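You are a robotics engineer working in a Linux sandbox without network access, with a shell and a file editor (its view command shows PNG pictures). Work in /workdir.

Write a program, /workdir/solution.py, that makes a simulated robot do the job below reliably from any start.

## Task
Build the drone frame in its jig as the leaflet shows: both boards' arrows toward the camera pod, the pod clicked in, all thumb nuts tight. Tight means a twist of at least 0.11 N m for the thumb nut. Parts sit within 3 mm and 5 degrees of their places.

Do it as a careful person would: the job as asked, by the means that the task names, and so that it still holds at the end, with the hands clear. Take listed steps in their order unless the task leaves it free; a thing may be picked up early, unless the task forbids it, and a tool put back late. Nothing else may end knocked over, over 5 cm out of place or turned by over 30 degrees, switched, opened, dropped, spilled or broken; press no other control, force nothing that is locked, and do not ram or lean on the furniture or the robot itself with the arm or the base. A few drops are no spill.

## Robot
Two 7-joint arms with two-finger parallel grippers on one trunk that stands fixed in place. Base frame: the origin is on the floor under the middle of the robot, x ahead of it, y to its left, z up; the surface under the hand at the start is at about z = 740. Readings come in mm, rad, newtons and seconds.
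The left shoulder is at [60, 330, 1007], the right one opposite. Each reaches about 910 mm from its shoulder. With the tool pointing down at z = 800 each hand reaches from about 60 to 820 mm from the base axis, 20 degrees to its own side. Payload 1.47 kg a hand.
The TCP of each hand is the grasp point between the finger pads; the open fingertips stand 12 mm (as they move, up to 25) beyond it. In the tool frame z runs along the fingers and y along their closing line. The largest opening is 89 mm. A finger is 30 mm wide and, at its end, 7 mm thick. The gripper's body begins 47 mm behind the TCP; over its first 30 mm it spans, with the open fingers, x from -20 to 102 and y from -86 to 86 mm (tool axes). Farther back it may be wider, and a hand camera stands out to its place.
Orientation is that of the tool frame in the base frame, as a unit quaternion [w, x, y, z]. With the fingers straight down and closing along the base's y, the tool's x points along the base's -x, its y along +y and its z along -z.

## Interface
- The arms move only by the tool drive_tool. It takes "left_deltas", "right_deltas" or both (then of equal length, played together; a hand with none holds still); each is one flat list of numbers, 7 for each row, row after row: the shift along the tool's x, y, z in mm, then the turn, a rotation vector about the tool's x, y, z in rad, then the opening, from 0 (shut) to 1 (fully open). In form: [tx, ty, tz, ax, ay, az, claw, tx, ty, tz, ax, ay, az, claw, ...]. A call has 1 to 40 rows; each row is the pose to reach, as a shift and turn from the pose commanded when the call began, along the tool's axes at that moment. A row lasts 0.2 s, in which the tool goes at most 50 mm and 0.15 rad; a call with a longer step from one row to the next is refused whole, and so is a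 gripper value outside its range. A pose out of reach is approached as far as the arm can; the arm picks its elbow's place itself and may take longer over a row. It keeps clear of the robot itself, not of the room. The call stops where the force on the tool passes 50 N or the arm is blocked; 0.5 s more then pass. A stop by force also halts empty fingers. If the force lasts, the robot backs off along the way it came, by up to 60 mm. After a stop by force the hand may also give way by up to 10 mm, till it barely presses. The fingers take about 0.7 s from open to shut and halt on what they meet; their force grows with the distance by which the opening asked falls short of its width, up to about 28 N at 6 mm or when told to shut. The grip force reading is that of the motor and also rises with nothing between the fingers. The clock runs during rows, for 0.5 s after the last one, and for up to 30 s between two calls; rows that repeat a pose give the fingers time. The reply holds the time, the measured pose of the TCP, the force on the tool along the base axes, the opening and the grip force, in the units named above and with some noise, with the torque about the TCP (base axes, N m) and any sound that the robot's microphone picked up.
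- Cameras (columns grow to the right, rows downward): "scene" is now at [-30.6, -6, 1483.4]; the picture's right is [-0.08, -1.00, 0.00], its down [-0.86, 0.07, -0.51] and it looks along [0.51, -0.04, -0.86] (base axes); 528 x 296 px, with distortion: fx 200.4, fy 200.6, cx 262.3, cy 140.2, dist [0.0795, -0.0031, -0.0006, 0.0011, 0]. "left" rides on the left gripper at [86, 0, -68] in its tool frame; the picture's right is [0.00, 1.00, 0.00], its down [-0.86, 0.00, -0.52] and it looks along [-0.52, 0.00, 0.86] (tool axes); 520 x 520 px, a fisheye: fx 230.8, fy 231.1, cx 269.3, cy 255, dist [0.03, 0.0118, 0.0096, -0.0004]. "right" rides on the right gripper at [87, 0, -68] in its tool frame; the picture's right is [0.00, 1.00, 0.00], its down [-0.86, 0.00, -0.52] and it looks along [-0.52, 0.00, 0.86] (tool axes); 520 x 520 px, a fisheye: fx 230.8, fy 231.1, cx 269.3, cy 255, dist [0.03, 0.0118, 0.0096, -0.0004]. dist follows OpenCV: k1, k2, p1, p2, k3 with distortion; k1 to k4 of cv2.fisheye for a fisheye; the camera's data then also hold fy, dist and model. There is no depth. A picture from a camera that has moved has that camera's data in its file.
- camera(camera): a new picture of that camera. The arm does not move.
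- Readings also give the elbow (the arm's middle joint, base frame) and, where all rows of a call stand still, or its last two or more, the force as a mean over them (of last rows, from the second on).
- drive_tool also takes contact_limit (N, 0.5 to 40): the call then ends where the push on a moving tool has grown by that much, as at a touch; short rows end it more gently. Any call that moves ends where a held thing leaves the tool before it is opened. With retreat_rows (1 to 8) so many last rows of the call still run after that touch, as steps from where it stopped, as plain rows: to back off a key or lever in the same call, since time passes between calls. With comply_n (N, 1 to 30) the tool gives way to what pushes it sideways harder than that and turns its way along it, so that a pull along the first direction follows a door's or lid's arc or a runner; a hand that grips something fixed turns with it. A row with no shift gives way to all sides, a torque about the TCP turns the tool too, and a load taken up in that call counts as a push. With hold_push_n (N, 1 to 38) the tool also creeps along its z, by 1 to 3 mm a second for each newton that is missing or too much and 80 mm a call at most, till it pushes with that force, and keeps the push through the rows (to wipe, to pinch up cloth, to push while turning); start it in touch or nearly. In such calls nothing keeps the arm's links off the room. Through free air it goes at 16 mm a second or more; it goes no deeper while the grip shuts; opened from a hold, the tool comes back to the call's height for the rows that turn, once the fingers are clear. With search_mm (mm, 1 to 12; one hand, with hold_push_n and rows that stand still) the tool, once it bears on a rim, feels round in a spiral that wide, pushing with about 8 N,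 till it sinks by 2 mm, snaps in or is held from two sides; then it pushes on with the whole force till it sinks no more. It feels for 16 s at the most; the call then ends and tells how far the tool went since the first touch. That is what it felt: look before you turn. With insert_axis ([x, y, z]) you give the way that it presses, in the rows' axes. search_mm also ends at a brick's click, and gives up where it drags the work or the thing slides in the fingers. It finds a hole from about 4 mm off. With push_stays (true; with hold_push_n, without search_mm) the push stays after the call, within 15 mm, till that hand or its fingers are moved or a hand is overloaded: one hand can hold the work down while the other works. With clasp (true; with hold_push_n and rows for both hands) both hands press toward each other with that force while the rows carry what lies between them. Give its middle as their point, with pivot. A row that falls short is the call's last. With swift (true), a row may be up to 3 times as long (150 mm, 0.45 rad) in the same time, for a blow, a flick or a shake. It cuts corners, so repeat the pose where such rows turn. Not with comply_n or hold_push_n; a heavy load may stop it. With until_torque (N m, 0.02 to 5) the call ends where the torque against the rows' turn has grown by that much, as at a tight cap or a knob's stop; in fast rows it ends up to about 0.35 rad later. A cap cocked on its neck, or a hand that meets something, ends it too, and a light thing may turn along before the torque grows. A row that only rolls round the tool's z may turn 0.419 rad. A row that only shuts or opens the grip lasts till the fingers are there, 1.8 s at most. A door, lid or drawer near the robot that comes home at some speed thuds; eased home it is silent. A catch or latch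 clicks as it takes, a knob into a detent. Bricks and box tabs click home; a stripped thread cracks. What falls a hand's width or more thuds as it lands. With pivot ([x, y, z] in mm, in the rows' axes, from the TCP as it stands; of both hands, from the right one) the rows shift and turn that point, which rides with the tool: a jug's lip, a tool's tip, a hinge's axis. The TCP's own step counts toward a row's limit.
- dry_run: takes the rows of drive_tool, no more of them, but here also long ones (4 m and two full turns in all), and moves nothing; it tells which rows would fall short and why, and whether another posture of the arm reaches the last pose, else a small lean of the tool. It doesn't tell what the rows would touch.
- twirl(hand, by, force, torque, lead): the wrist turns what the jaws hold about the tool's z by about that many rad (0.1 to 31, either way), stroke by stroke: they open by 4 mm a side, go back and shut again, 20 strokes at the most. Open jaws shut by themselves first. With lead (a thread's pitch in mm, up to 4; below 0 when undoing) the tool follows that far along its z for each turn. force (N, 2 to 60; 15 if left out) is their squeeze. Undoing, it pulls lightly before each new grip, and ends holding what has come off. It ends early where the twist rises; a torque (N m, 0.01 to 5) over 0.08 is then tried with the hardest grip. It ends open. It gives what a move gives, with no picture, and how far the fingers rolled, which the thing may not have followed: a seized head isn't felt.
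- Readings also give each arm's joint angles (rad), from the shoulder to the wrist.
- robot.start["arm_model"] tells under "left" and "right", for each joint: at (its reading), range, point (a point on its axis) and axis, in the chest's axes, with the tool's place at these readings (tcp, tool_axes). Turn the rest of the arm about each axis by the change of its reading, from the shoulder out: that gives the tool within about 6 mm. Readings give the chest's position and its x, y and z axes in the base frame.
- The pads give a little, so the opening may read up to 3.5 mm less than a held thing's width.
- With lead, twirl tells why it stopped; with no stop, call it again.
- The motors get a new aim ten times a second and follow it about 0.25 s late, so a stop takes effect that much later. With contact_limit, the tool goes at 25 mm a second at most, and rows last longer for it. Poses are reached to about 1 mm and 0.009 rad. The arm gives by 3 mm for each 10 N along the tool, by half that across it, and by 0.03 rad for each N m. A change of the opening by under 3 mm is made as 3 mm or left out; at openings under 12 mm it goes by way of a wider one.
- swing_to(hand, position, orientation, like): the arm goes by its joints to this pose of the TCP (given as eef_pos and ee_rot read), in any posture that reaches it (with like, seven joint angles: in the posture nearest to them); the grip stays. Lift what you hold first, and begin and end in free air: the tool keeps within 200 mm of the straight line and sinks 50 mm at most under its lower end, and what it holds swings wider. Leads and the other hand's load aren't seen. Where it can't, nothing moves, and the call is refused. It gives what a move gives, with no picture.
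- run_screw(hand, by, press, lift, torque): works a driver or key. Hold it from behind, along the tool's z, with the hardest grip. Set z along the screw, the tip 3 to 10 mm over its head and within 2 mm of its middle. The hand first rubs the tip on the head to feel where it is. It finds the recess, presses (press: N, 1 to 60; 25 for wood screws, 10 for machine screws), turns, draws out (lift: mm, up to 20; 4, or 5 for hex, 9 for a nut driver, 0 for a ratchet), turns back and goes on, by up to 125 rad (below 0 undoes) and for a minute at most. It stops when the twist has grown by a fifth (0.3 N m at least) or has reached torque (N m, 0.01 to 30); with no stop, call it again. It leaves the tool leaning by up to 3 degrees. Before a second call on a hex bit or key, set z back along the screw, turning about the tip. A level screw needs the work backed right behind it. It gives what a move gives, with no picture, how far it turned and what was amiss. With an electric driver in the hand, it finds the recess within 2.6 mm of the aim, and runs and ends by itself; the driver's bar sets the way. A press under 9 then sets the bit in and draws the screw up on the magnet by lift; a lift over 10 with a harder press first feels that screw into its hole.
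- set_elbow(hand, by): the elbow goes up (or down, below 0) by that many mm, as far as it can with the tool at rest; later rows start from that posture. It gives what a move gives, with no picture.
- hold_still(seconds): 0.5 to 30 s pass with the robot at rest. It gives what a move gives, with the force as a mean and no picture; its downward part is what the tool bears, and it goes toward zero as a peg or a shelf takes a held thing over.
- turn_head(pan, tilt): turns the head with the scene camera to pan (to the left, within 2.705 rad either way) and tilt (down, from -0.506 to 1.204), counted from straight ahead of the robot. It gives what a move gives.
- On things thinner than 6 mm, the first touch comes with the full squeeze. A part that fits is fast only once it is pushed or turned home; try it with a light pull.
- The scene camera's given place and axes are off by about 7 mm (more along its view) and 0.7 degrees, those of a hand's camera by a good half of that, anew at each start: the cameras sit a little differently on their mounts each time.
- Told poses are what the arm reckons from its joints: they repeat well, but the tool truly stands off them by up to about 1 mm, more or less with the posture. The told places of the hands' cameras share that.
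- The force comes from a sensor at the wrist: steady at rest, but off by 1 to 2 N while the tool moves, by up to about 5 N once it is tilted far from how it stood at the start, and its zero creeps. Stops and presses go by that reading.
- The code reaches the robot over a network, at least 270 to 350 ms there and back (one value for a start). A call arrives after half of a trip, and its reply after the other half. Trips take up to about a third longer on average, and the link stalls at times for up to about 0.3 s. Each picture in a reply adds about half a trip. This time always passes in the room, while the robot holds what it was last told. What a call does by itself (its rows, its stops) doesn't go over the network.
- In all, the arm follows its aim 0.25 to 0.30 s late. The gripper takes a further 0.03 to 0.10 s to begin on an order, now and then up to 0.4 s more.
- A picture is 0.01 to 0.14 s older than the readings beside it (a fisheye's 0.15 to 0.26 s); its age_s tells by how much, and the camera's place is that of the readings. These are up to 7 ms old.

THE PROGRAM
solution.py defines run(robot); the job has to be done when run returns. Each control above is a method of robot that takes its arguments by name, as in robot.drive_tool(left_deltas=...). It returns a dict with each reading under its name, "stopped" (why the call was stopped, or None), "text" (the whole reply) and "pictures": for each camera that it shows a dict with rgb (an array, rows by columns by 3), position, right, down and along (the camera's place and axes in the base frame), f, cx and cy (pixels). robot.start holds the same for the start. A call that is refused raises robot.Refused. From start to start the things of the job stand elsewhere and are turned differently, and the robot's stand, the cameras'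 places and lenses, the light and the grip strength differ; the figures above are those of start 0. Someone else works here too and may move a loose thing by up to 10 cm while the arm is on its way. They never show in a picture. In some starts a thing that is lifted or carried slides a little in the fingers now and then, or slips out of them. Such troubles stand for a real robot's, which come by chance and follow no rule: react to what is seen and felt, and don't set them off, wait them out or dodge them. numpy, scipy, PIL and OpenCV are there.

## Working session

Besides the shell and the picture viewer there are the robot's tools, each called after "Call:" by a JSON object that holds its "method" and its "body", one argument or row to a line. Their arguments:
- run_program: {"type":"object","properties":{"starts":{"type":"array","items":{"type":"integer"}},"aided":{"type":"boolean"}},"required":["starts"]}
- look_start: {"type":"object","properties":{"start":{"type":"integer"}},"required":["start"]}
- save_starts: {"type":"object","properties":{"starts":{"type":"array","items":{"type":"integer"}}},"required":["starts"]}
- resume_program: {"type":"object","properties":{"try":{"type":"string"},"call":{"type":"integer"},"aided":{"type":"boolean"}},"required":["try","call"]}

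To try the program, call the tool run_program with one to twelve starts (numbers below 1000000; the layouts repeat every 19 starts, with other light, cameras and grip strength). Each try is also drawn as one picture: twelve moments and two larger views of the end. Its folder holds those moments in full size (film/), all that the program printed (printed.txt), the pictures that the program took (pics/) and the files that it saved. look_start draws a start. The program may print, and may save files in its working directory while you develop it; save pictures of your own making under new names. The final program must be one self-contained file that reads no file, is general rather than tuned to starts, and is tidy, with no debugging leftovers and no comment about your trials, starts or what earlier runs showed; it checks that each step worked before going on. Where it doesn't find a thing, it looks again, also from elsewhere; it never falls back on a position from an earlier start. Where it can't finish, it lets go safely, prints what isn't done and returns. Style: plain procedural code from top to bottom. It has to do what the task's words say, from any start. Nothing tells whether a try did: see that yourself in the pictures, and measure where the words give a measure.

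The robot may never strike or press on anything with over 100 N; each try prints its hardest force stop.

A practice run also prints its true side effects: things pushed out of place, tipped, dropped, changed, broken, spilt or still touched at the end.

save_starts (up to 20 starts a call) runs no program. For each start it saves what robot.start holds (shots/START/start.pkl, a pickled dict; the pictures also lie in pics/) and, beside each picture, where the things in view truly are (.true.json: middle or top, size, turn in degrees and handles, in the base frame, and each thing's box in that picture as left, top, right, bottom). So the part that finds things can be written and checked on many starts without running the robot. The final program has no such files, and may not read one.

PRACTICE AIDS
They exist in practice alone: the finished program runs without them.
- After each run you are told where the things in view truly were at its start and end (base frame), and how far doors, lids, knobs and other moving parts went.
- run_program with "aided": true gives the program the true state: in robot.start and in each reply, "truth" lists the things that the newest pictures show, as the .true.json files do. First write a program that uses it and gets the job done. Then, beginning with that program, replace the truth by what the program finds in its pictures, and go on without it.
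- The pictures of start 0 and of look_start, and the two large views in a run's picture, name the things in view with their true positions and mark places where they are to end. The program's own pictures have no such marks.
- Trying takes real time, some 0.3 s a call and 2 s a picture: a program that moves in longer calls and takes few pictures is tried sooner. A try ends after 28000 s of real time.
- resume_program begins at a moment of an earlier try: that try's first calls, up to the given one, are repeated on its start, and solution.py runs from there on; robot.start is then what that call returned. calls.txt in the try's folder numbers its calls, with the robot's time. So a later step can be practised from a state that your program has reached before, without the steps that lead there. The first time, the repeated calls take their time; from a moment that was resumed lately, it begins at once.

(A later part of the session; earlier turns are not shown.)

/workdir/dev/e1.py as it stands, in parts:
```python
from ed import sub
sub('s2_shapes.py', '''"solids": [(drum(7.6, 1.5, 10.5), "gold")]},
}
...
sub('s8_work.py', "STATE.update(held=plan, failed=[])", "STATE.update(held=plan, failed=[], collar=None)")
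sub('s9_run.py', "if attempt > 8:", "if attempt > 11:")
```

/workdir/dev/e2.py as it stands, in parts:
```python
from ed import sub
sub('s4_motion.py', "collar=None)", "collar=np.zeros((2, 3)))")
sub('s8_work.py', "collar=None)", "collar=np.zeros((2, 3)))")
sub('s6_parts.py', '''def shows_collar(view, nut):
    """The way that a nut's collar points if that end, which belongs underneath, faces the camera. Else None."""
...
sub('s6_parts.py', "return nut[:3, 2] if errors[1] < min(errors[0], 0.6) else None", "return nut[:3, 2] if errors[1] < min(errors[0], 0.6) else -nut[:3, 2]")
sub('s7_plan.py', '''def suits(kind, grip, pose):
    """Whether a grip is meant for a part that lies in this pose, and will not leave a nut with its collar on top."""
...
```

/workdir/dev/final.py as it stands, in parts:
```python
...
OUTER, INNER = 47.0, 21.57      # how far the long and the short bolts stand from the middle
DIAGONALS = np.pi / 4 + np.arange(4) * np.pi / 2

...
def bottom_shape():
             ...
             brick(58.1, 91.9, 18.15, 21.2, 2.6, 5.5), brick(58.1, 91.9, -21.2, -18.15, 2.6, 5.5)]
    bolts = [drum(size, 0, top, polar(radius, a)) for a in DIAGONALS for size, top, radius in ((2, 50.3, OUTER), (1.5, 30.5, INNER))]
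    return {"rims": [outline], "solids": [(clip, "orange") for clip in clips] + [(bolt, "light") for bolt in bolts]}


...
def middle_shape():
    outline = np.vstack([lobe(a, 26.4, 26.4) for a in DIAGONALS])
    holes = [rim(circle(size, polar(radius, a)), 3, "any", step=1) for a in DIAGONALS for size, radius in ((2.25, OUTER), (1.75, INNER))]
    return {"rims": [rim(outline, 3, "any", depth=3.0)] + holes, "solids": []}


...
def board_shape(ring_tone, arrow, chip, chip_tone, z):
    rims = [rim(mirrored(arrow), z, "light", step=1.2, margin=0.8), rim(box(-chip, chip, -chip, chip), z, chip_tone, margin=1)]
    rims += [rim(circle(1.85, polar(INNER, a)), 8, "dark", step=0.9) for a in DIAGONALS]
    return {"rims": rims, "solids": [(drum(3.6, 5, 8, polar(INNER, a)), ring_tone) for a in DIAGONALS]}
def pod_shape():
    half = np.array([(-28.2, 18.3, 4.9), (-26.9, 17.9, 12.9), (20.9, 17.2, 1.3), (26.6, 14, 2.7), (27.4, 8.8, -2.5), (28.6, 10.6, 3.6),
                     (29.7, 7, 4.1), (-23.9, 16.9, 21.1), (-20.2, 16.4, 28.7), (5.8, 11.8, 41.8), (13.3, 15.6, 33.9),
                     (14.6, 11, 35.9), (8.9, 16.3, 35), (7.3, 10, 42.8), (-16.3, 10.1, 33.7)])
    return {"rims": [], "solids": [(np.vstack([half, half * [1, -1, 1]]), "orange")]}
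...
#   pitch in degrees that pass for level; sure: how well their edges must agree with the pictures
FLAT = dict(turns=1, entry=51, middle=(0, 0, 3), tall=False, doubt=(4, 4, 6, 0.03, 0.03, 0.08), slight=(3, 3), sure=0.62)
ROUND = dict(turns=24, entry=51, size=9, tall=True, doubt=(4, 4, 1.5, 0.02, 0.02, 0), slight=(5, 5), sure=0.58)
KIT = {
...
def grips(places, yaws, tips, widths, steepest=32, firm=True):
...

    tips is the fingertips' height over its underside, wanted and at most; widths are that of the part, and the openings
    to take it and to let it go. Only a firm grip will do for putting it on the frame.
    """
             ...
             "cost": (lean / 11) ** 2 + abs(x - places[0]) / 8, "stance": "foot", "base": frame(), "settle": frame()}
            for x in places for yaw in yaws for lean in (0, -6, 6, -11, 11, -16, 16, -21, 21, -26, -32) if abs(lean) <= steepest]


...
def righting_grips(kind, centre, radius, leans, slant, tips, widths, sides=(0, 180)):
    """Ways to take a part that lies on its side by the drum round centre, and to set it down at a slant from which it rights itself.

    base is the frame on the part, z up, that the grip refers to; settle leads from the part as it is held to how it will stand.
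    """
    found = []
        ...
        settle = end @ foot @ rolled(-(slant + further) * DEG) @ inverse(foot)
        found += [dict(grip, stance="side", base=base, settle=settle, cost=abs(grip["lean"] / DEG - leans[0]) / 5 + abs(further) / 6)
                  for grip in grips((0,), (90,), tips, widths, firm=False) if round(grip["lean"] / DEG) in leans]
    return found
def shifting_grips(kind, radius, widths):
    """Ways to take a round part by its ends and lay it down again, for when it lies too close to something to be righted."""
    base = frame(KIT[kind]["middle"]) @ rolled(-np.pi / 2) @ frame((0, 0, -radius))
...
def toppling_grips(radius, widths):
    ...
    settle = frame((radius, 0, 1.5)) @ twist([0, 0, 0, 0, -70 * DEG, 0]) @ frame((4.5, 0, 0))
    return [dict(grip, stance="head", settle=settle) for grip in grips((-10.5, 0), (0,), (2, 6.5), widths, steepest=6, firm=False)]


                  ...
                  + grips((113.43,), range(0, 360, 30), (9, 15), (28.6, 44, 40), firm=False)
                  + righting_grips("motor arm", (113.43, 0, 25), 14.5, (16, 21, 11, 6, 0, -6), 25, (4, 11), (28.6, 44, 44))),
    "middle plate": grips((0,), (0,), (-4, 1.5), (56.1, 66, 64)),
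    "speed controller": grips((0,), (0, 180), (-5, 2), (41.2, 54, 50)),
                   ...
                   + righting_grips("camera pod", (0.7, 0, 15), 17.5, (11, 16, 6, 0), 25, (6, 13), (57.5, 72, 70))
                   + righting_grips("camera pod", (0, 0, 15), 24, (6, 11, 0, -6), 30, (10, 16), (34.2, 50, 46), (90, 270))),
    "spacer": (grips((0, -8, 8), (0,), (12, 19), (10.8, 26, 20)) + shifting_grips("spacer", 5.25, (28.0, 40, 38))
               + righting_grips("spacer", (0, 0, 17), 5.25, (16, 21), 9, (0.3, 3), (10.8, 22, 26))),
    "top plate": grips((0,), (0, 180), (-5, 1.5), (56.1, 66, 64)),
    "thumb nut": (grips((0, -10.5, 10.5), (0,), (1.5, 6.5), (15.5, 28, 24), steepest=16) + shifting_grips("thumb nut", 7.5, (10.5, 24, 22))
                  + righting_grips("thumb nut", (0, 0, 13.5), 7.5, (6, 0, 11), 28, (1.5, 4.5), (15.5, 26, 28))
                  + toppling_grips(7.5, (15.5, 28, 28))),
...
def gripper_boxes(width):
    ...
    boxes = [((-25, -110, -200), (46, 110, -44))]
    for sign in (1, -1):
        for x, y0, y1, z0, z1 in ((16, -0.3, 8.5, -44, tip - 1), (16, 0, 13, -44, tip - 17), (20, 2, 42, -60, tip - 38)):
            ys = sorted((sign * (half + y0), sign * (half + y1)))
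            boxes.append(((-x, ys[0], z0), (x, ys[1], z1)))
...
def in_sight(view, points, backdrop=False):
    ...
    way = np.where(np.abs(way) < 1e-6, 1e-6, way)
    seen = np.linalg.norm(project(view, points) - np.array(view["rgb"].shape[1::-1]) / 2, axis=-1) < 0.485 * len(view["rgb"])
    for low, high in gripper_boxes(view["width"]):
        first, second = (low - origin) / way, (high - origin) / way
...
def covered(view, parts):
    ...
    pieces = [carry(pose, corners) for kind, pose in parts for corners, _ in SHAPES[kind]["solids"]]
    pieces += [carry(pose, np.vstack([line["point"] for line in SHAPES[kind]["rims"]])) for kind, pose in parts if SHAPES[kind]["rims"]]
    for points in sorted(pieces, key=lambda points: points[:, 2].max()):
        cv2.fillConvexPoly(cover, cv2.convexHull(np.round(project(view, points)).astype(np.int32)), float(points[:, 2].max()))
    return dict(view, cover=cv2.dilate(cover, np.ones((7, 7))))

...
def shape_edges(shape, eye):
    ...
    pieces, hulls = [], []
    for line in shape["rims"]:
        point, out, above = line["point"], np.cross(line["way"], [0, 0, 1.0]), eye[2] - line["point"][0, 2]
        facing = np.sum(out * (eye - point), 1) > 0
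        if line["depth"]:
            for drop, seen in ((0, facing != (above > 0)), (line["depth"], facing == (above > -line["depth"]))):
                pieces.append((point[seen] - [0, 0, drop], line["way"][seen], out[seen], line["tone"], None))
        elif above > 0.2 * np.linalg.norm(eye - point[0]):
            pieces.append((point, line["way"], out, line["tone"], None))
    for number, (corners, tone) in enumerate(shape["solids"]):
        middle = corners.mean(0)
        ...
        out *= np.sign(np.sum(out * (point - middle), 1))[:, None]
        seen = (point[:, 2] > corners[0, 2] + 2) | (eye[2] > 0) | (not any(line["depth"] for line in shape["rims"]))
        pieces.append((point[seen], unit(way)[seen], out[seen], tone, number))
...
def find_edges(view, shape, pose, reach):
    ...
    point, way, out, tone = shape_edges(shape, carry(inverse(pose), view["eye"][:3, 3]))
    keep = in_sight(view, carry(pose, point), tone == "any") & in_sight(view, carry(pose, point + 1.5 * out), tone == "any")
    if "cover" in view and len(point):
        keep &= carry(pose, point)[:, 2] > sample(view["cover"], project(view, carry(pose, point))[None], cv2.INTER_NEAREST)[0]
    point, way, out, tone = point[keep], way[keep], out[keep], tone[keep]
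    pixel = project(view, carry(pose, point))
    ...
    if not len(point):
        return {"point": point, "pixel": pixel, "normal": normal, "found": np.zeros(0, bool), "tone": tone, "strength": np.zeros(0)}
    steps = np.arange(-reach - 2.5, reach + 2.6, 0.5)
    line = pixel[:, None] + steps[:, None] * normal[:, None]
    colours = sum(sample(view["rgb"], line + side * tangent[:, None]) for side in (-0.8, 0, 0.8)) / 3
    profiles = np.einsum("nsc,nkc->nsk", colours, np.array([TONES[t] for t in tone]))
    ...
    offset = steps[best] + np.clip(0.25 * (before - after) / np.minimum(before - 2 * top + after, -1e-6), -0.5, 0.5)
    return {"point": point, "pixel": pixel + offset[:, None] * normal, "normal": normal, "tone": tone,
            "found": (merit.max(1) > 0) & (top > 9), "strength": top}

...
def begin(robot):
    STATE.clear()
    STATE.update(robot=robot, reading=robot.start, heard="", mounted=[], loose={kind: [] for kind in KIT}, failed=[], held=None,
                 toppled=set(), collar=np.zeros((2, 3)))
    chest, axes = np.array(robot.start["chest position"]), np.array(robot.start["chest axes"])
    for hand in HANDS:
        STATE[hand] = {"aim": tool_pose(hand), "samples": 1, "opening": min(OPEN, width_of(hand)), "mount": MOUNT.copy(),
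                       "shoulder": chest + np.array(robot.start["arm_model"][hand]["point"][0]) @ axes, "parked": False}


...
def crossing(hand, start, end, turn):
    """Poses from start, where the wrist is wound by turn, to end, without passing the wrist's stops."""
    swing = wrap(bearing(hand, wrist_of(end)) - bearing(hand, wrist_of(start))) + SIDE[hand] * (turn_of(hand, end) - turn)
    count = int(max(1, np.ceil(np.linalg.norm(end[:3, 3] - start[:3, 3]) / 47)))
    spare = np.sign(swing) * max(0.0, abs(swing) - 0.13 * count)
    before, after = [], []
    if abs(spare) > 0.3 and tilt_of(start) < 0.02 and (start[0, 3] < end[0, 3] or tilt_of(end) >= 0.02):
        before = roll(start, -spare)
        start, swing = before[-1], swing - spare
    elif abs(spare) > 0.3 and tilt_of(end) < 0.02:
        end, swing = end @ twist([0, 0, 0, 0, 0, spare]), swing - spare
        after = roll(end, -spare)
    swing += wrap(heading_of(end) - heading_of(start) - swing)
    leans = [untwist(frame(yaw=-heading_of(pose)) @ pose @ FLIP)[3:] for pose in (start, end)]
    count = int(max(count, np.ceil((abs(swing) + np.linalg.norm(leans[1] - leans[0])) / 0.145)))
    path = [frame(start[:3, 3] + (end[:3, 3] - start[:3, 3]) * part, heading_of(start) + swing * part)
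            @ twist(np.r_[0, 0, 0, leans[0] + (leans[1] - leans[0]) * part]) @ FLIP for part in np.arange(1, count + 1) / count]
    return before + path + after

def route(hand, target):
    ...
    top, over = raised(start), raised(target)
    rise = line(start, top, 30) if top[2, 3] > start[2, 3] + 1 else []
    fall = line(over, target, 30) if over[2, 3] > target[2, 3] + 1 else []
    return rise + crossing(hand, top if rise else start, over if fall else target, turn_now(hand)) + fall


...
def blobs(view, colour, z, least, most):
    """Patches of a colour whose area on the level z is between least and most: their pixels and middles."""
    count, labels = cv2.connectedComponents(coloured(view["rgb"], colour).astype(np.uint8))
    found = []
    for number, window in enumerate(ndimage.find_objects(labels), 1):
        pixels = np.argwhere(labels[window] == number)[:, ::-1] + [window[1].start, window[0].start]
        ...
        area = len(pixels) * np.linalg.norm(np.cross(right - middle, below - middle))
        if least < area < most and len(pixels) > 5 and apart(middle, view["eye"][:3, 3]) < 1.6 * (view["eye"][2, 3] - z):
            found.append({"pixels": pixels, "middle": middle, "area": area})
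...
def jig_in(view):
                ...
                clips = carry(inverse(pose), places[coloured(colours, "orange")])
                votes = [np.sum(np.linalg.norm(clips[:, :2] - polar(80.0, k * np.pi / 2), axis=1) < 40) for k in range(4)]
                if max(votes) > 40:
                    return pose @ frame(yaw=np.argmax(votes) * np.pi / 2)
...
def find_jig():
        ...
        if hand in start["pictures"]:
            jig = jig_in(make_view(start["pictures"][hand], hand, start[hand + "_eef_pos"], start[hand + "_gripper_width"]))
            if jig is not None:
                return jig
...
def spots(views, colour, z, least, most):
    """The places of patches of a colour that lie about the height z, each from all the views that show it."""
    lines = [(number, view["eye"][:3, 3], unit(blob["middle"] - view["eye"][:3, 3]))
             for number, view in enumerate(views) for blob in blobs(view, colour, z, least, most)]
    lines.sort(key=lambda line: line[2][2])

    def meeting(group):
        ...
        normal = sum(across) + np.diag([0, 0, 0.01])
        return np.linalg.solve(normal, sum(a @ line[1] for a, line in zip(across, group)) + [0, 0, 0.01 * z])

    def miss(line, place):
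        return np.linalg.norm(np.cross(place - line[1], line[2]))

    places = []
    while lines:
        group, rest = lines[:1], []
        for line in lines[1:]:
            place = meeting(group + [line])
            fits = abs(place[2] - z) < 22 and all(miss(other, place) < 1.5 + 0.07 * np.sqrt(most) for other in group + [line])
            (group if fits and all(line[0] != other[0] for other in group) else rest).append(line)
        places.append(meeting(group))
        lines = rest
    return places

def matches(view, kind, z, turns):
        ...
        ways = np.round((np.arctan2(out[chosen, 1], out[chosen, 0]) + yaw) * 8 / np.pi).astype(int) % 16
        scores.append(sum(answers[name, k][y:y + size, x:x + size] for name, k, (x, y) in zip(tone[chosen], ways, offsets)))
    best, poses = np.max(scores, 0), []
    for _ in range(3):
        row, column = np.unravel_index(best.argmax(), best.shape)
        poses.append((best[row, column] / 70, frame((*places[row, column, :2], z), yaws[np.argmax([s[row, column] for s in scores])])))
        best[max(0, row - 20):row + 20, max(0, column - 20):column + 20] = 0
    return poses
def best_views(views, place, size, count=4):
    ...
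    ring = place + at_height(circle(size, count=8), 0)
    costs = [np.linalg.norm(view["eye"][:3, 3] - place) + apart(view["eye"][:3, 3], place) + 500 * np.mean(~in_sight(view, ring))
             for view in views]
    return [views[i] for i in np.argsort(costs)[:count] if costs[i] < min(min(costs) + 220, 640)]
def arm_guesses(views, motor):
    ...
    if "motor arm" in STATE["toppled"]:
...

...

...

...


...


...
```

```bash
cd /workdir/dev; cat ed.py; cat > tidy.py <<'EOF'
from ed import sub
f='s2_shapes.py'
sub(f,'''    bolts = [drum(size, 0, top, polar(radius, a)) for a in DIAGONALS for size, top, radius in ((2, 50.3, OUTER), (1.5, 30.5, INNER))]
''','''    bolts = [drum(size, 0, top, polar(radius, a))
             for a in DIAGONALS for size, top, radius in ((2, 50.3, OUTER), (1.5, 30.5, INNER))]
''')
sub(f,'''    holes = [rim(circle(size, polar(radius, a)), 3, "any", step=1) for a in DIAGONALS for size, radius in ((2.25, OUTER), (1.75, INNER))]
''','''    holes = [rim(circle(size, polar(radius, a)), 3, "any", step=1)
             for a in DIAGONALS for size, radius in ((2.25, OUTER), (1.75, INNER))]
''')
sub(f,'''margin=0.8), rim(box(-chip''','''margin=0.8),
            rim(box(-chip''')
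sub(f,'''(26.6, 14, 2.7), (27.4, 8.8, -2.5), (28.6, 10.6, 3.6),
                     (29.7, 7, 4.1), (-23.9, 16.9, 21.1), (-20.2, 16.4, 28.7), (5.8, 11.8, 41.8), (13.3, 15.6, 33.9),
                     (14.6, 11, 35.9),''','''(26.6, 14, 2.7), (27.4, 8.8, -2.5),
                     (28.6, 10.6, 3.6), (29.7, 7, 4.1), (-23.9, 16.9, 21.1), (-20.2, 16.4, 28.7), (5.8, 11.8, 41.8),
                     (13.3, 15.6, 33.9), (14.6, 11, 35.9),''')
sub(f,'''doubt=(4, 4, 6, 0.03, 0.03, 0.08), slight=(3, 3), sure=0.62)''','''doubt=(4, 4, 6, 0.03, 0.03, 0.08), slight=(3, 3),
            sure=0.62)''')
sub(f,'''-26, -32) if abs(lean) <= steepest]''','''-26, -32)
            if abs(lean) <= steepest]''')
sub(f,'''    tips is the fingertips' height over its underside, wanted and at most; widths are that of the part, and the openings
    to take it and to let it go. Only a firm grip will do for putting it on the frame.''','''    tips is the fingertips' height over its underside, wanted and at most; widths are that of the part, and the
    openings to take it and to let it go. Only a firm grip will do for putting it on the frame.''')
sub(f,'''    """Ways to take a part that lies on its side by the drum round centre, and to set it down at a slant from which it rights itself.

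    base is the frame on the part, z up, that the grip refers to; settle leads from the part as it is held to how it will stand.
''','''    """Ways to take a part on its side by the drum round centre, and set it down at a slant where it rights itself.

    base is the frame on the part, z up, that the grip refers to; settle leads from the part as it is held to how it
    will stand.
''')
sub(f,'''base=base, settle=settle, cost=abs(grip["lean"] / DEG - leans[0]) / 5''','''base=base, settle=settle,
                       cost=abs(grip["lean"] / DEG - leans[0]) / 5''')
sub(f,'''    """Ways to take a round part by its ends and lay it down again, for when it lies too close to something to be righted."""''','''    """Ways to take a round part by its ends and lay it down elsewhere, where there is room to right it."""''')
sub(f,'''    return [dict(grip, stance="head", settle=settle) for grip''','''    return [dict(grip, stance="head", settle=settle)
            for grip''')
sub(f,'''(16, 21, 11, 6, 0, -6), 25, (4, 11), (28.6, 44, 44))),''','''(16, 21, 11, 6, 0, -6), 25, (4, 11),
                                   (28.6, 44, 44))),''')
sub(f,'''30, (10, 16), (34.2, 50, 46), (90, 270))),''','''30, (10, 16), (34.2, 50, 46),
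                                    (90, 270))),''')
sub(f,'''steepest=16) + shifting_grips("thumb nut"''','''steepest=16)
                  + shifting_grips("thumb nut"''')

f='s3_vision.py'
sub(f,'''    for sign in (1, -1):
        for x, y0, y1, z0, z1 in ((16, -0.3, 8.5, -44, tip - 1), (16, 0, 13, -44, tip - 17), (20, 2, 42, -60, tip - 38)):
''','''    finger = ((16, -0.3, 8.5, -44, tip - 1), (16, 0, 13, -44, tip - 17), (20, 2, 42, -60, tip - 38))
    for sign in (1, -1):
        for x, y0, y1, z0, z1 in finger:
''')
sub(f,'''    seen = np.linalg.norm(project(view, points) - np.array(view["rgb"].shape[1::-1]) / 2, axis=-1) < 0.485 * len(view["rgb"])
''','''    middle = np.array(view["rgb"].shape[1::-1]) / 2
    seen = np.linalg.norm(project(view, points) - middle, axis=-1) < 0.485 * len(view["rgb"])
''')
sub(f,'''np.vstack([line["point"] for line in SHAPES[kind]["rims"]])) for kind, pose in parts if''','''np.vstack([edge["point"] for edge in SHAPES[kind]["rims"]]))
               for kind, pose in parts if''')
sub(f,'''        cv2.fillConvexPoly(cover, cv2.convexHull(np.round(project(view, points)).astype(np.int32)), float(points[:, 2].max()))
''','''        hull = cv2.convexHull(np.round(project(view, points)).astype(np.int32))
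        cv2.fillConvexPoly(cover, hull, float(points[:, 2].max()))
''')
sub(f,'''    for line in shape["rims"]:
        point, out, above = line["point"], np.cross(line["way"], [0, 0, 1.0]), eye[2] - line["point"][0, 2]
        facing = np.sum(out * (eye - point), 1) > 0
        if line["depth"]:
            for drop, seen in ((0, facing != (above > 0)), (line["depth"], facing == (above > -line["depth"]))):
                pieces.append((point[seen] - [0, 0, drop], line["way"][seen], out[seen], line["tone"], None))
        elif above > 0.2 * np.linalg.norm(eye - point[0]):
            pieces.append((point, line["way"], out, line["tone"], None))
''','''    for edge in shape["rims"]:
        point, out, above = edge["point"], np.cross(edge["way"], [0, 0, 1.0]), eye[2] - edge["point"][0, 2]
        facing = np.sum(out * (eye - point), 1) > 0
        if edge["depth"]:
            for drop, seen in ((0, facing != (above > 0)), (edge["depth"], facing == (above > -edge["depth"]))):
                pieces.append((point[seen] - [0, 0, drop], edge["way"][seen], out[seen], edge["tone"], None))
        elif above > 0.2 * np.linalg.norm(eye - point[0]):
            pieces.append((point, edge["way"], out, edge["tone"], None))
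''')
sub(f,'''(not any(line["depth"] for line in shape["rims"]))''','''(not any(edge["depth"] for edge in shape["rims"]))''')
sub(f,'''    keep = in_sight(view, carry(pose, point), tone == "any") & in_sight(view, carry(pose, point + 1.5 * out), tone == "any")
    if "cover" in view and len(point):
        keep &= carry(pose, point)[:, 2] > sample(view["cover"], project(view, carry(pose, point))[None], cv2.INTER_NEAREST)[0]
''','''    places, beside = carry(pose, point), carry(pose, point + 1.5 * out)
    keep = in_sight(view, places, tone == "any") & in_sight(view, beside, tone == "any")
    if "cover" in view and len(point):
        keep &= places[:, 2] > sample(view["cover"], project(view, places)[None], cv2.INTER_NEAREST)[0]
''')
sub(f,'''"normal": normal, "found": np.zeros(0, bool), "tone": tone, "strength": np.zeros(0)}''','''"normal": normal, "tone": tone,
                "found": np.zeros(0, bool), "strength": np.zeros(0)}''')
sub(f,'''    line = pixel[:, None] + steps[:, None] * normal[:, None]
    colours = sum(sample(view["rgb"], line + side''','''    across = pixel[:, None] + steps[:, None] * normal[:, None]
    colours = sum(sample(view["rgb"], across + side''')

f='s4_motion.py'
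sub(f,'''for kind in KIT}, failed=[], held=None,
                 toppled=set(),''','''for kind in KIT},
                 failed=[], held=None, toppled=set(),''')
sub(f,'''        STATE[hand] = {"aim": tool_pose(hand), "samples": 1, "opening": min(OPEN, width_of(hand)), "mount": MOUNT.copy(),
                       "shoulder": chest + np.array(robot.start["arm_model"][hand]["point"][0]) @ axes, "parked": False}
''','''        shoulder = chest + np.array(robot.start["arm_model"][hand]["point"][0]) @ axes
        STATE[hand] = {"aim": tool_pose(hand), "samples": 1, "opening": min(OPEN, width_of(hand)),
                       "mount": MOUNT.copy(), "shoulder": shoulder, "parked": False}
''')
sub(f,'''    swing = wrap(bearing(hand, wrist_of(end)) - bearing(hand, wrist_of(start))) + SIDE[hand] * (turn_of(hand, end) - turn)
    count = int(max(1, np.ceil(np.linalg.norm(end[:3, 3] - start[:3, 3]) / 47)))
    spare = np.sign(swing) * max(0.0, abs(swing) - 0.13 * count)
''','''    sweep = wrap(bearing(hand, wrist_of(end)) - bearing(hand, wrist_of(start)))
    sweep += SIDE[hand] * (turn_of(hand, end) - turn)
    count = int(max(1, np.ceil(np.linalg.norm(end[:3, 3] - start[:3, 3]) / 47)))
    spare = np.sign(sweep) * max(0.0, abs(sweep) - 0.13 * count)
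''')
sub(f,'''start, swing = before[-1], swing - spare''','''start, sweep = before[-1], sweep - spare''')
sub(f,'''end, swing = end @ twist([0, 0, 0, 0, 0, spare]), swing - spare''','''end, sweep = end @ twist([0, 0, 0, 0, 0, spare]), sweep - spare''')
sub(f,'''swing += wrap(heading_of(end) - heading_of(start) - swing)''','''sweep += wrap(heading_of(end) - heading_of(start) - sweep)''')
sub(f,'''np.ceil((abs(swing) + ''','''np.ceil((abs(sweep) + ''')
sub(f,'''heading_of(start) + swing * part)''','''heading_of(start) + sweep * part)''')
sub(f,''' * part]) @ FLIP for part in''',''' * part]) @ FLIP
            for part in''')
sub(f,'''    rise = line(start, top, 30) if top[2, 3] > start[2, 3] + 1 else []
    fall = line(over, target, 30) if over[2, 3] > target[2, 3] + 1 else []
    return rise + crossing(hand, top if rise else start, over if fall else target, turn_now(hand)) + fall
''','''    up = line(start, top, 30) if top[2, 3] > start[2, 3] + 1 else []
    down = line(over, target, 30) if over[2, 3] > target[2, 3] + 1 else []
    return up + crossing(hand, top if up else start, over if down else target, turn_now(hand)) + down
''')

f='s5_jig.py'
sub(f,'''    count, labels = cv2.connectedComponents(coloured(view["rgb"], colour).astype(np.uint8))
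    found = []
''','''    labels = cv2.connectedComponents(coloured(view["rgb"], colour).astype(np.uint8))[1]
    eye, found = view["eye"][:3, 3], []
''')
sub(f,'''apart(middle, view["eye"][:3, 3]) < 1.6 * (view["eye"][2, 3] - z):''','''apart(middle, eye) < 1.6 * (eye[2] - z):''')
sub(f,'''axis=1) < 40) for k in range(4)]''','''axis=1) < 40)
                         for k in range(4)]''')
sub(f,'''            jig = jig_in(make_view(start["pictures"][hand], hand, start[hand + "_eef_pos"], start[hand + "_gripper_width"]))
''','''            jig = jig_in(make_view(start["pictures"][hand], hand, start[hand + "_eef_pos"], width_of(hand)))
''')

f='s6_parts.py'
sub(f,'''    lines = [(number, view["eye"][:3, 3], unit(blob["middle"] - view["eye"][:3, 3]))
             for number, view in enumerate(views) for blob in blobs(view, colour, z, least, most)]
    lines.sort(key=lambda line: line[2][2])
''','''    sights = [(number, view["eye"][:3, 3], unit(blob["middle"] - view["eye"][:3, 3]))
              for number, view in enumerate(views) for blob in blobs(view, colour, z, least, most)]
    sights.sort(key=lambda sight: sight[2][2])
''')
sub(f,'''sum(a @ line[1] for a, line in zip(across, group))''','''sum(a @ sight[1] for a, sight in zip(across, group))''')
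sub(f,'''    def miss(line, place):
        return np.linalg.norm(np.cross(place - line[1], line[2]))

    places = []
    while lines:
        group, rest = lines[:1], []
        for line in lines[1:]:
            place = meeting(group + [line])
            fits = abs(place[2] - z) < 22 and all(miss(other, place) < 1.5 + 0.07 * np.sqrt(most) for other in group + [line])
            (group if fits and all(line[0] != other[0] for other in group) else rest).append(line)
        places.append(meeting(group))
        lines = rest
''','''    def passes(sight, place):
        return np.linalg.norm(np.cross(place - sight[1], sight[2])) < 1.5 + 0.07 * np.sqrt(most)

    places = []
    while sights:
        group, rest = sights[:1], []
        for sight in sights[1:]:
            place = meeting(group + [sight])
            fits = abs(place[2] - z) < 22 and all(passes(other, place) for other in group + [sight])
            (group if fits and all(sight[0] != other[0] for other in group) else rest).append(sight)
        places.append(meeting(group))
        sights = rest
''')
sub(f,'''x:x + size] for name, k, (x, y) in zip(''','''x:x + size]
                          for name, k, (x, y) in zip(''')
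sub(f,'''        poses.append((best[row, column] / 70, frame((*places[row, column, :2], z), yaws[np.argmax([s[row, column] for s in scores])])))
''','''        yaw = yaws[np.argmax([score[row, column] for score in scores])]
        poses.append((best[row, column] / 70, frame((*places[row, column, :2], z), yaw)))
''')
sub(f,'''place) + 500 * np.mean(~in_sight(view, ring))
             for view in views]''','''place)
             + 500 * np.mean(~in_sight(view, ring)) for view in views]''')
sub(f,'''(135, 2)) for sign in (1, -1)]''','''(135, 2))
                  for sign in (1, -1)]''')
sub(f,'''    if kind == "motor arm":
        motors = [motor for motor in spots(views, "red", TABLE + 28, 200 if kind in STATE["toppled"] else 420, 1400) if on_table(motor)]
        return [arm_guesses(best_views(views, motor, 25), motor) for motor in motors if best_views(views, motor, 25)]
    if kind == "camera pod":
        tilts = [(0, 0)] + [(85, 0), (-85, 0), (0, 110), (0, -105), (0, 25), (0, -25), (25, 0), (-25, 0)] * (kind in STATE["toppled"])
''','''    toppled = kind in STATE["toppled"]
    if kind == "motor arm":
        motors = filter(on_table, spots(views, "red", TABLE + 28, 200 if toppled else 420, 1400))
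        return [arm_guesses(best_views(views, motor, 25), motor) for motor in motors if best_views(views, motor, 25)]
    if kind == "camera pod":
        tilts = [(0, 0)] + [(85, 0), (-85, 0), (0, 110), (0, -105), (0, 25), (0, -25), (25, 0), (-25, 0)] * toppled
''')
sub(f,'''for stance in stances] for place in spots(views, "orange"''','''for stance in stances]
                for place in spots(views, "orange"''')
sub(f,'''        places = spots(views, "purple", TABLE + 16, 60, 520) if kind == "spacer" else spots(views, "yellow", TABLE + 8, 70, 450)
        stances = [frame()] + [frame(yaw=k * np.pi / 6) @ rolled(np.pi / 2) for k in range(12) if kind in STATE["toppled"]]
        return [[frame(place) @ stance @ inverse(frame(KIT[kind]["middle"])) for stance in stances] for place in places]
''','''        patch = ("purple", TABLE + 16, 60, 520) if kind == "spacer" else ("yellow", TABLE + 8, 70, 450)
        stances = [frame()] + [frame(yaw=k * np.pi / 6) @ rolled(np.pi / 2) for k in range(12) if toppled]
        return [[frame(place) @ stance @ inverse(frame(KIT[kind]["middle"])) for stance in stances]
                for place in spots(views, *patch)]
''')
sub(f,'''-match[0]) if score > 0.25''','''-match[0])
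             if score > 0.25''')
sub(f,'''for k in range(6) if kind in STATE["toppled"]]''','''for k in range(6) if toppled]''')
sub(f,'''        doubt = (5, 5, 6, 0.12, 0.16, KIT[kind]["doubt"][5])
        pose = fit(views, SHAPES[kind], guess, doubt, (9, 6, 4, 2.5, 1.5)[KIT[kind]["size"] < 30:], guess @ frame(KIT[kind]["middle"]))
''','''        doubt = (5, 5, 6, 0.12, 0.16, KIT[kind]["doubt"][5])
        reaches = (6, 4, 2.5, 1.5) if KIT[kind]["size"] < 30 else (9, 6, 4, 2.5, 1.5)
        pose = fit(views, SHAPES[kind], guess, doubt, reaches, guess @ frame(KIT[kind]["middle"]))
''')
sub(f,'''    found, parts = [], []
    for guesses in rough_poses(kind, views):
        guesses = [pose for pose in guesses if on_table(middle_of(kind, pose)) and not on_frame(kind, middle_of(kind, pose))]
        if guesses and all(apart(middle_of(kind, guesses[0]), middle_of(kind, pose)) > 6 or share < 0.7 for pose, share in found):
''','''    found, parts = [], []
    for guesses in rough_poses(kind, views):
        guesses = [pose for pose in guesses
                   if on_table(middle_of(kind, pose)) and not on_frame(kind, middle_of(kind, pose))]
        if guesses and all(parts_apart(kind, guesses[0], pose) > 6 or share < 0.7 for pose, share in found):
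''')
sub(f,'''any(apart(middle_of(kind, pose), middle_of(kind, other)) < 9 for other in parts):''','''any(parts_apart(kind, pose, other) < 9 for other in parts):''')
sub(f,'''        if kind != "middle plate" or all(refine("top plate", pose @ frame(yaw=a - np.pi / 4), views)[1] < 0.8 for a in DIAGONALS):
''','''        look_alikes = alike(kind, pose) if kind == "middle plate" else []
        if all(refine("top plate", other, views)[1] < 0.8 for other in look_alikes):
''')
sub(f,'''def alike(kind, pose):''','''def parts_apart(kind, first, second):
    return apart(middle_of(kind, first), middle_of(kind, second))


def alike(kind, pose):''')
sub(f,'''        errors.append(np.sum(np.minimum(np.abs(misfit(view, edges, pose)) + 2 * ~edges["found"], 1.5)) / max(len(edges["found"]), 1))
''','''        misses = np.minimum(np.abs(misfit(view, edges, pose)) + 2 * ~edges["found"], 1.5)
        errors.append(np.sum(misses) / max(len(misses), 1))
''')
sub(f,'''        if single and share > KIT[kind]["sure"] and pixels_apart(views[0], carry(pose, CLOUDS[kind]), carry(now, CLOUDS[kind])) < 5:
''','''        before, after = carry(pose, CLOUDS[kind]), carry(now, CLOUDS[kind])
        if single and share > KIT[kind]["sure"] and pixels_apart(views[0], before, after) < 5:
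''')
sub(f,'''    for x, y in ((200, 200), (150, 360), (0, 330), (-110, 250))[::-1 if attempt % 2 else 1] + ((0, 40),) * (attempt > 0):
''','''    stands = [(200, 200), (150, 360), (0, 330), (-110, 250)]
    for x, y in stands[::-1 if attempt % 2 else 1] + [(0, 40)] * (attempt > 0):
''')

f='s7_plan.py'
sub(f,'''    points = [line["point"][::3] for line in SHAPES[kind]["rims"]]''','''    points = [edge["point"][::3] for edge in SHAPES[kind]["rims"]]''')
sub(f,'''        points += [corners[::2]] if len(corners) > 40 else [corners, (corners[:, None] + corners[::5]).reshape(-1, 3) / 2]
''','''        between = (corners[:, None] + corners[::5]).reshape(-1, 3) / 2
        points += [corners[::2]] if len(corners) > 40 else [corners, between]
''')
sub(f,'''(INNER, 31)) for z in range(top, 0, -10)])''','''(INNER, 31))
                  for z in range(top, 0, -10)])''')
sub(f,'''    return np.vstack([np.zeros((1, 3))] + [carry(pose, CLOUDS[kind]) for kind in KIT for pose in STATE["loose"][kind] if pose is not but])
''','''    clouds = [carry(pose, CLOUDS[kind]) for kind in KIT for pose in STATE["loose"][kind] if pose is not but]
    return np.vstack([np.zeros((1, 3))] + clouds)
''')
sub(f,'''    """What speaks against a pose of the tool with its jaws round a part: reach, the wrist's stops, things in the way."""
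    if not within_reach(hand, raised(tool)) or stretch(hand, tool) < 270 and tilt_of(tool) > 0.7:
''','''    """What speaks against a pose of the tool with its jaws round a part: things in the way, and an awkward posture."""
    steep, winding = tilt_of(tool) > 0.7, abs(turn_of(hand, tool) - np.pi)
    if not within_reach(hand, raised(tool)) or stretch(hand, tool) < 270 and steep:
''')
sub(f,'''< (125 if tilt_of(tool) < 0.7 else 260)])[:, None]''','''< (260 if steep else 125)])[:, None]''')
sub(f,'''    return (NEVER * (gap < -1.9) + 10 * max(0.0, -gap) + 0.6 * max(0.0, 6 - gap) + 0.5 * max(0.0, leaflet) + (tilt_of(tool) / 0.3) ** 2
            + max(0.0, stretch(hand, tool) - 680) / 20 + 4 * max(0.0, abs(turn_of(hand, tool) - np.pi) - 2.7) + crossing_over ** 2
            + 3 * (tilt_of(tool) > 0.7) * (abs(turn_of(hand, tool) - np.pi) - 1.2) ** 2)
''','''    return (NEVER * (gap < -1.9) + 10 * max(0.0, -gap) + 0.6 * max(0.0, 6 - gap) + 0.5 * max(0.0, leaflet)
            + (tilt_of(tool) / 0.3) ** 2 + max(0.0, stretch(hand, tool) - 680) / 20 + 4 * max(0.0, winding - 2.7)
            + crossing_over ** 2 + 3 * steep * (winding - 1.2) ** 2)
''')
sub(f,'''    """The height of the jig's plate if a corner of the fingertips is over it, else that of the table or tray under the part."""''','''    """The height of the jig's plate if a corner of the fingertips is over it, else that of the table or tray."""''')
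sub(f,'''    tool = part @ tool_at((grip["x"], 0, tips[0] + 10 * abs(grip["lean"])), grip["yaw"], grip["lean"]) @ frame((0, 0, -tip_depth(width)))
''','''    place = (grip["x"], 0, tips[0] + 10 * abs(grip["lean"]))
    tool = part @ tool_at(place, grip["yaw"], grip["lean"]) @ frame((0, 0, -tip_depth(width)))
''')
sub(f,'''    return carry(inverse(part @ grip["base"]) @ tool, [(x, 0, tip_depth(grip["widths"][0])) for x in (-reach, reach)])[:, 2].min()
''','''    ends = [(x, 0, tip_depth(grip["widths"][0])) for x in (-reach, reach)]
    return carry(inverse(part @ grip["base"]) @ tool, ends)[:, 2].min()
''')
sub(f,'''    points = carry(tool, np.stack([np.r_[xs, xs], np.r_[ys, -ys], np.full_like(np.r_[xs, xs], tip_depth(widths[0]))], -1))
''','''    xs, ys = np.r_[xs, xs], np.r_[ys, -ys]
    points = carry(tool, np.stack([xs, ys, np.full_like(xs, tip_depth(widths[0]))], -1))
''')
sub(f,'''    return grip["stance"] == "side" and (pose @ grip["base"])[2, 2] > 0.85 and (pose @ grip["settle"])[:3, 2] @ collar < 0.5
''','''    return (grip["stance"] == "side" and (pose @ grip["base"])[2, 2] > 0.85
            and (pose @ grip["settle"])[:3, 2] @ collar < 0.5)
''')
sub(f,'''    return bool(len(points)) and np.linalg.norm(carry(target, CLOUDS[kind])[:, None, :2] - points[:, :2], axis=2).min() < 5
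''','''    return bool(np.any(np.linalg.norm(carry(target, CLOUDS[kind])[:, None, :2] - points[:, :2], axis=2) < 5))
''')
sub(f,'''    places = [(-86, 0, -2.5)] * small + [(-172, 0, -12.5), (-172, 45, -12.5), (-172, -45, -12.5)] + [(86, 0, -2.5)] * small
    yaws = (0,) if KIT[kind]["turns"] > 1 else (0, 45, 90, 135, 180, 225, 270, 315) if small else (75, 90, 105, 255, 270, 285)
''','''    places = [(-86, 0, -2.5)] * small + [(-172, y, -12.5) for y in (0, 45, -45)] + [(86, 0, -2.5)] * small
    yaws = (0,) if KIT[kind]["turns"] > 1 else range(0, 360, 45) if small else (75, 90, 105, 255, 270, 285)
''')
sub(f,''' @ frame((-60, 0, 0)) for turn in''',''' @ frame((-60, 0, 0))
               for turn in''')
sub(f,'''            first, second = cheapest(ways, place, None, points), cheapest(grasps(kind, place, points), target, seat, points)
''','''            first = cheapest(ways, place, None, points)
            second = cheapest(grasps(kind, place, points), target, seat, points)
''')

f='s8_work.py'
sub(f,'''if apart(middle_of(kind, pose), middle_of(kind, part)) < distance]''','''if parts_apart(kind, pose, part) < distance]''')
sub(f,'''    STATE["loose"][kind] = [pose for pose in STATE["loose"][kind] if not any(pose is gone for gone in loose_near(kind, part, 9))]
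''','''    STATE["loose"][kind] = [pose for pose in STATE["loose"][kind] if parts_apart(kind, pose, part) >= 9]
''')
sub(f,'''    share, count = agreement(views[1:], SHAPES[kind], pose)
    note('  seen', pp(pose), share, count,''','''    share = agreement(views[1:], SHAPES[kind], pose)[0]
    note('  seen', pp(pose), share,''')
sub(f,'''or apart(middle_of(kind, pose), middle_of(kind, part)) > 10:''','''or parts_apart(kind, pose, part) > 10:''')
sub(f,'''    def tried(x, z, swing, doubt, reaches):
        guess = tips @ twist([x, 0, z, 0, swing * DEG, 0])''','''    def tried(x, z, angle, doubt, reaches):
        guess = tips @ twist([x, 0, z, 0, angle * DEG, 0])''')
sub(f,'''[tried(x, z, swing, spread''','''[tried(x, z, angle, spread''')
sub(f,'''for swing in (0, -6, 6, -13''','''for angle in (0, -6, 6, -13''')
sub(f,'''        slips = [slip for slip in slips if pixels_apart(''','''        slips = [slip for slip in slips
                 if pixels_apart(''')
sub(f,'''    STATE["frame"] = fit(views, SHAPES[plate], STATE["frame"] @ seat, (1.2, 1.2, 0, 0, 0, 0.012), reaches) @ inverse(seat)
''','''    found = fit(views, SHAPES[plate], STATE["frame"] @ seat, (1.2, 1.2, 0, 0, 0, 0.012), reaches)
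    STATE["frame"] = found @ inverse(seat)
''')
sub(f,'''    """Plans anew for the part as it lies in the fingers: to the seat if one is given and it can be done, else to rest."""''','''    """Plans anew for the part as it lies in the fingers: to the seat if one is given and will do, else to rest."""''')
sub(f,'''place, None, points) for place in resting_places(kind, None)]''','''place, None, points)
                     for place in resting_places(kind, None)]''')
sub(f,'''    plan.update(best or dict(seat=None, held=plan["taken"], target=inverse(STATE["frame"]) @ plan["part"] @ plan["grip"]["settle"]))
''','''    origin = inverse(STATE["frame"]) @ plan["part"] @ plan["grip"]["settle"]
    plan.update(best or dict(seat=None, held=plan["taken"], target=origin))
''')
sub(f,'''    drive(hand, [STATE[hand]["aim"]] * rows, hold_push_n=force, insert_axis=(-STATE[hand]["aim"][2, :3]).tolist(), **options)
''','''    aim = STATE[hand]["aim"]
    drive(hand, [aim] * rows, hold_push_n=force, insert_axis=(-aim[2, :3]).tolist(), **options)
''')
sub(f,'''    """Lowers the held part onto its target, feeling for the holes if it lands on the bolts' tips. True if it is down."""''','''    """Lowers the held part onto its target, feeling for the holes if it lands on the bolts. True if it is down."""''')
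sub(f,'''    kind, hand, views = plan["kind"], plan["hand"], []
    for attempt in range(3):''','''    kind, hand, views = plan["kind"], plan["hand"], []
    doubt = (0.7, 0.7, 3, 0.01, 0.01, 0.04 * (KIT[kind]["turns"] < 24))
    for attempt in range(3):''')
sub(f,'''(0, 0, z)), (0.7, 0.7, 3, 0.01, 0.01, 0.04 * (KIT[kind]["turns"] < 24)))
                for z in (0, 6, 12)]''','''(0, 0, z)), doubt) for z in (0, 6, 12)]''')

f='s9_run.py'
sub(f,'''    """The tool's pose round a nut, its fingertips clear of the top plate's pad, with the wrist wound back for a stroke that way."""''','''    """The tool's pose round a nut, clear of the top plate's pad, with the wrist wound back for a stroke that way."""''')
sub(f,'''    hand = min(HANDS, key=lambda hand: apart(STATE[hand]["shoulder"], (STATE["frame"] @ seat)[:3, 3]) + 60 * STATE[hand]["parked"])
''','''    place = (STATE["frame"] @ seat)[:3, 3]
    hand = min(HANDS, key=lambda hand: apart(STATE[hand]["shoulder"], place) + 60 * STATE[hand]["parked"])
''')
sub(f,'''        free = drive(hand, roll(STATE[hand]["aim"], stroke, sink=stroke * LEAD + (STATE["turned"][number] == 0)), until_torque=torque)
''','''        sink = stroke * LEAD + (1.0 if STATE["turned"][number] == 0 else 0.0)
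        free = drive(hand, roll(STATE[hand]["aim"], stroke, sink=sink), until_torque=torque)
''')
sub(f,'''    """Turns a nut on in small steps until the wrist bears the twist of a tight one, with some to spare. True if it does."""''','''    """Turns a nut on in small steps until it bears the twist of a tight one, with some to spare. True if it does."""''')
sub(f,'''    """Looks at the arm on a seat from over its motor. Returns the hand, its grip on the motor, and how far that stands aside."""
    points = obstacles()
    ways = [(grip["cost"] + pose_cost(hand, grasp_pose(STATE["frame"] @ seat, grip), grip["widths"], points) + STATE[hand]["parked"], hand, grip)
            for hand in HANDS for grip in GRIPS["motor arm"] if grip["x"] > 100 and abs(np.sin(grip["yaw"])) < 0.01]
''','''    """Looks at the arm on a seat. Returns the hand, its grip on the motor, and how far the motor stands aside."""
    points, arm = obstacles(), STATE["frame"] @ seat
    ways = [(grip["cost"] + pose_cost(hand, grasp_pose(arm, grip), grip["widths"], points) + STATE[hand]["parked"],
             hand, grip)
            for hand in HANDS for grip in GRIPS["motor arm"] if grip["x"] > 100 and abs(np.sin(grip["yaw"])) < 0.01]
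''')
sub(f,'''raised(grasp_pose(STATE["frame"] @ seat, grip)), OPEN):''','''raised(grasp_pose(arm, grip)), OPEN):''')
sub(f,'''    pivot = STATE["frame"] @ seat @ frame(((OUTER - INNER) / 2, 0, 0))
    pose = fit([view], SHAPES["motor arm"], STATE["frame"] @ seat, (0.6,''','''    arm = STATE["frame"] @ seat
    pivot = arm @ frame(((OUTER - INNER) / 2, 0, 0))
    pose = fit([view], SHAPES["motor arm"], arm, (0.6,''')
sub(f,'''    return hand, grip, abs(carry(inverse(pivot) @ pose, (113.43, 0, 0))[1]) if agreement([view], SHAPES["motor arm"], pose)[0] > 0.4 else 0.0
''','''    seen = agreement([view], SHAPES["motor arm"], pose)[0] > 0.4
    return hand, grip, abs(carry(inverse(pivot) @ pose, (113.43, 0, 0))[1]) if seen else 0.0
''')
sub(f,'''    except (GiveUp, robot.Refused) as reason:
        print("Not done:", reason)
        print("Not on the frame:", ", ".join("%d %s" % (missing(kind), kind) for kind in KIT if missing(kind)) or "nothing")
''','''    except (GiveUp, robot.Refused) as reason:
        undone = ["put on %d x %s" % (missing(kind), kind) for kind in KIT if missing(kind)] + ["tighten the nuts"]
        print("Not done, as %s. Left to do: %s." % (reason, ", ".join(undone)))
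''')
EOF
python3 tidy.py && cd .. && sed -i 's/113\.43/MOTOR/g' dev/s[0-9]_*.py && cd dev && python3 - <<'EOF'
from ed import sub
sub('s2_shapes.py','''DIAGONALS = np.pi / 4''','''MOTOR = 113.43                  # from an arm's inner hole to its motor
DIAGONALS = np.pi / 4''')
EOF
cd ..; sh dev/mkfinal.sh; awk 'length>120 {print NR": "$0}' dev/final.py; python3 dev/lint.py dev/final.py; grep -n MOTOR dev/final.py | cut -c1-130
```

```text
def sub(f, a, b, n=1):
    s=open(f).read(); assert s.count(a)>=1, (f,a); assert n==0 or s.count(a)==n, (f,a,s.count(a)); open(f,'w').write(s.replace(a,b))
unused top ['run']
102:MOTOR = 113.43                  # from an arm's inner hole to its motor
189:    return {"rims": [outline] + holes, "solids": [(drum(14.3, 13, 22.5, (MOTOR, 0)), "red")]}
313:                  + grips((MOTOR,), range(0, 360, 30), (9, 15), (28.6, 44, 40), firm=False)
314:                  + righting_grips("motor arm", (MOTOR, 0, 25), 14.5, (16, 21, 11, 6, 0, -6), 25, (4, 11),
987:    spine, yaws = np.array([[x - MOTOR, 0, -15] for x in np.arange(-2, 92, 8)]), np.arange(0, 360, 2) * DEG
1005:        guesses.append(poses[scores.argmax()] @ tilt @ frame((-MOTOR, 0, -19)))
1190:    return np.vstack(points + [[[MOTOR, 0, 38]]] * (kind == "motor arm"))
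1788:    return hand, grip, abs(carry(inverse(pivot) @ pose, (MOTOR, 0, 0))[1]) if seen else 0.0
```

Call:
{"method": "save_starts", "body": {
  "starts": [55,56,59,67]
}}

```text
shots/55: start.pkl, pics/000_scene.true.json, pics/000_right.true.json, pics/000_left.true.json
shots/56: start.pkl, pics/000_scene.true.json, pics/000_right.true.json, pics/000_left.true.json
shots/59: start.pkl, pics/000_scene.true.json, pics/000_right.true.json, pics/000_left.true.json
shots/67: start.pkl, pics/000_scene.true.json, pics/000_right.true.json, pics/000_left.true.json
```

```bash
cd /workdir; ls runs | tail -5; ls runs/032_start55; cat dev/lg.py
```

```text
031_start5
032_start55
032_start56
032_start59
032_start67
calls.txt
film
film.png
log.pkl
notes.txt
pics
printed.txt
solution.py
import pickle, cv2, numpy as np
np.set_printoptions(precision=2, suppress=True, linewidth=200)
def load(L, run):
    log = pickle.load(open(run + '/log.pkl', 'rb')); views = {}
    for e in log:
        if e['name'] == 'camera' and 'place' in e:
            h = e['kw']['camera']; p = dict(e['picture']); p['rgb'] = cv2.imdecode(p['png'], 1)
            L.STATE.setdefault(h, {})['mount'] = e['mount']
            views[e['n']] = L.make_view(p, h, e['place'], e['width'])
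    return log, views
def pp(T):
    import lib as L
    return '(%.1f %.1f %.1f | %.1f t%.1f)' % (*T[:3, 3], np.degrees(L.yaw_of(T)), np.degrees(L.tilt_of(T)))
```

```bash
cd /workdir; cat > dev/replay.py <<'EOF'
import sys, pickle, cv2, numpy as np, importlib.util, time
src, run, start = sys.argv[1], sys.argv[2], sys.argv[3]
spec = importlib.util.spec_from_file_location('sol', src); S = importlib.util.module_from_spec(spec); spec.loader.exec_module(S)
log = [e for e in pickle.load(open(run + '/log.pkl', 'rb')) if e['name'] != 'keep']
class Refused(Exception): pass
class R:
    Refused = Refused
    def __init__(s): s.start = pickle.load(open('shots/%s/start.pkl' % start, 'rb')); s.i = 0; s.worst = 0
    def __getattr__(s, name):
        def f(**kw):
            e = log[s.i]; s.i += 1
            assert e['name'] == name and set(kw) == set(e['kw']), (s.i, name, e['name'], list(kw), list(e['kw']))
            for k in kw:
                if isinstance(kw[k], str): assert kw[k] == e['kw'][k]
                else:
                    a, b = np.array(kw[k], float), np.array(e['kw'][k], float)
                    assert a.shape == b.shape, (s.i, k, a.shape, b.shape)
                    d = np.abs(a - b).max(); s.worst = max(s.worst, d)
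                    assert d < 0.3, (s.i, k, d, e['stack'])
            if 'refused' in e: raise Refused(e['refused'])
            r = dict(e['reply'])
            if 'picture' in e:
                p = dict(e['picture']); p['rgb'] = cv2.imdecode(p.pop('png'), 1); r['pictures'] = {kw['camera']: p}
            return r
        return f
r = R(); t = time.time()
try: S.run(r)
finally: print(run, 'calls', r.i, 'of', len(log), 'worst', r.worst, 'cpu %.0f' % (time.time() - t))
EOF
export OMP_NUM_THREADS=1
(python3 dev/replay.py dev/final.py runs/032_start59 59; python3 dev/replay.py dev/final.py runs/032_start55 55) > tmp/r1.txt 2>&1 &
(python3 dev/replay.py dev/final.py runs/032_start67 67; python3 dev/replay.py dev/final.py runs/032_start56 56) > tmp/r2.txt 2>&1 ; wait; tail -n 12 tmp/r1.txt tmp/r2.txt
```

```text
==> tmp/r1.txt <==
Done: the frame is built and its nuts are tight.
runs/032_start59 calls 815 of 815 worst 0 cpu 96
Done: the frame is built and its nuts are tight.
runs/032_start55 calls 766 of 766 worst 0 cpu 79

==> tmp/r2.txt <==
Done: the frame is built and its nuts are tight.
runs/032_start67 calls 767 of 767 worst 0 cpu 70
Done: the frame is built and its nuts are tight.
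runs/032_start56 calls 756 of 756 worst 0 cpu 74
```

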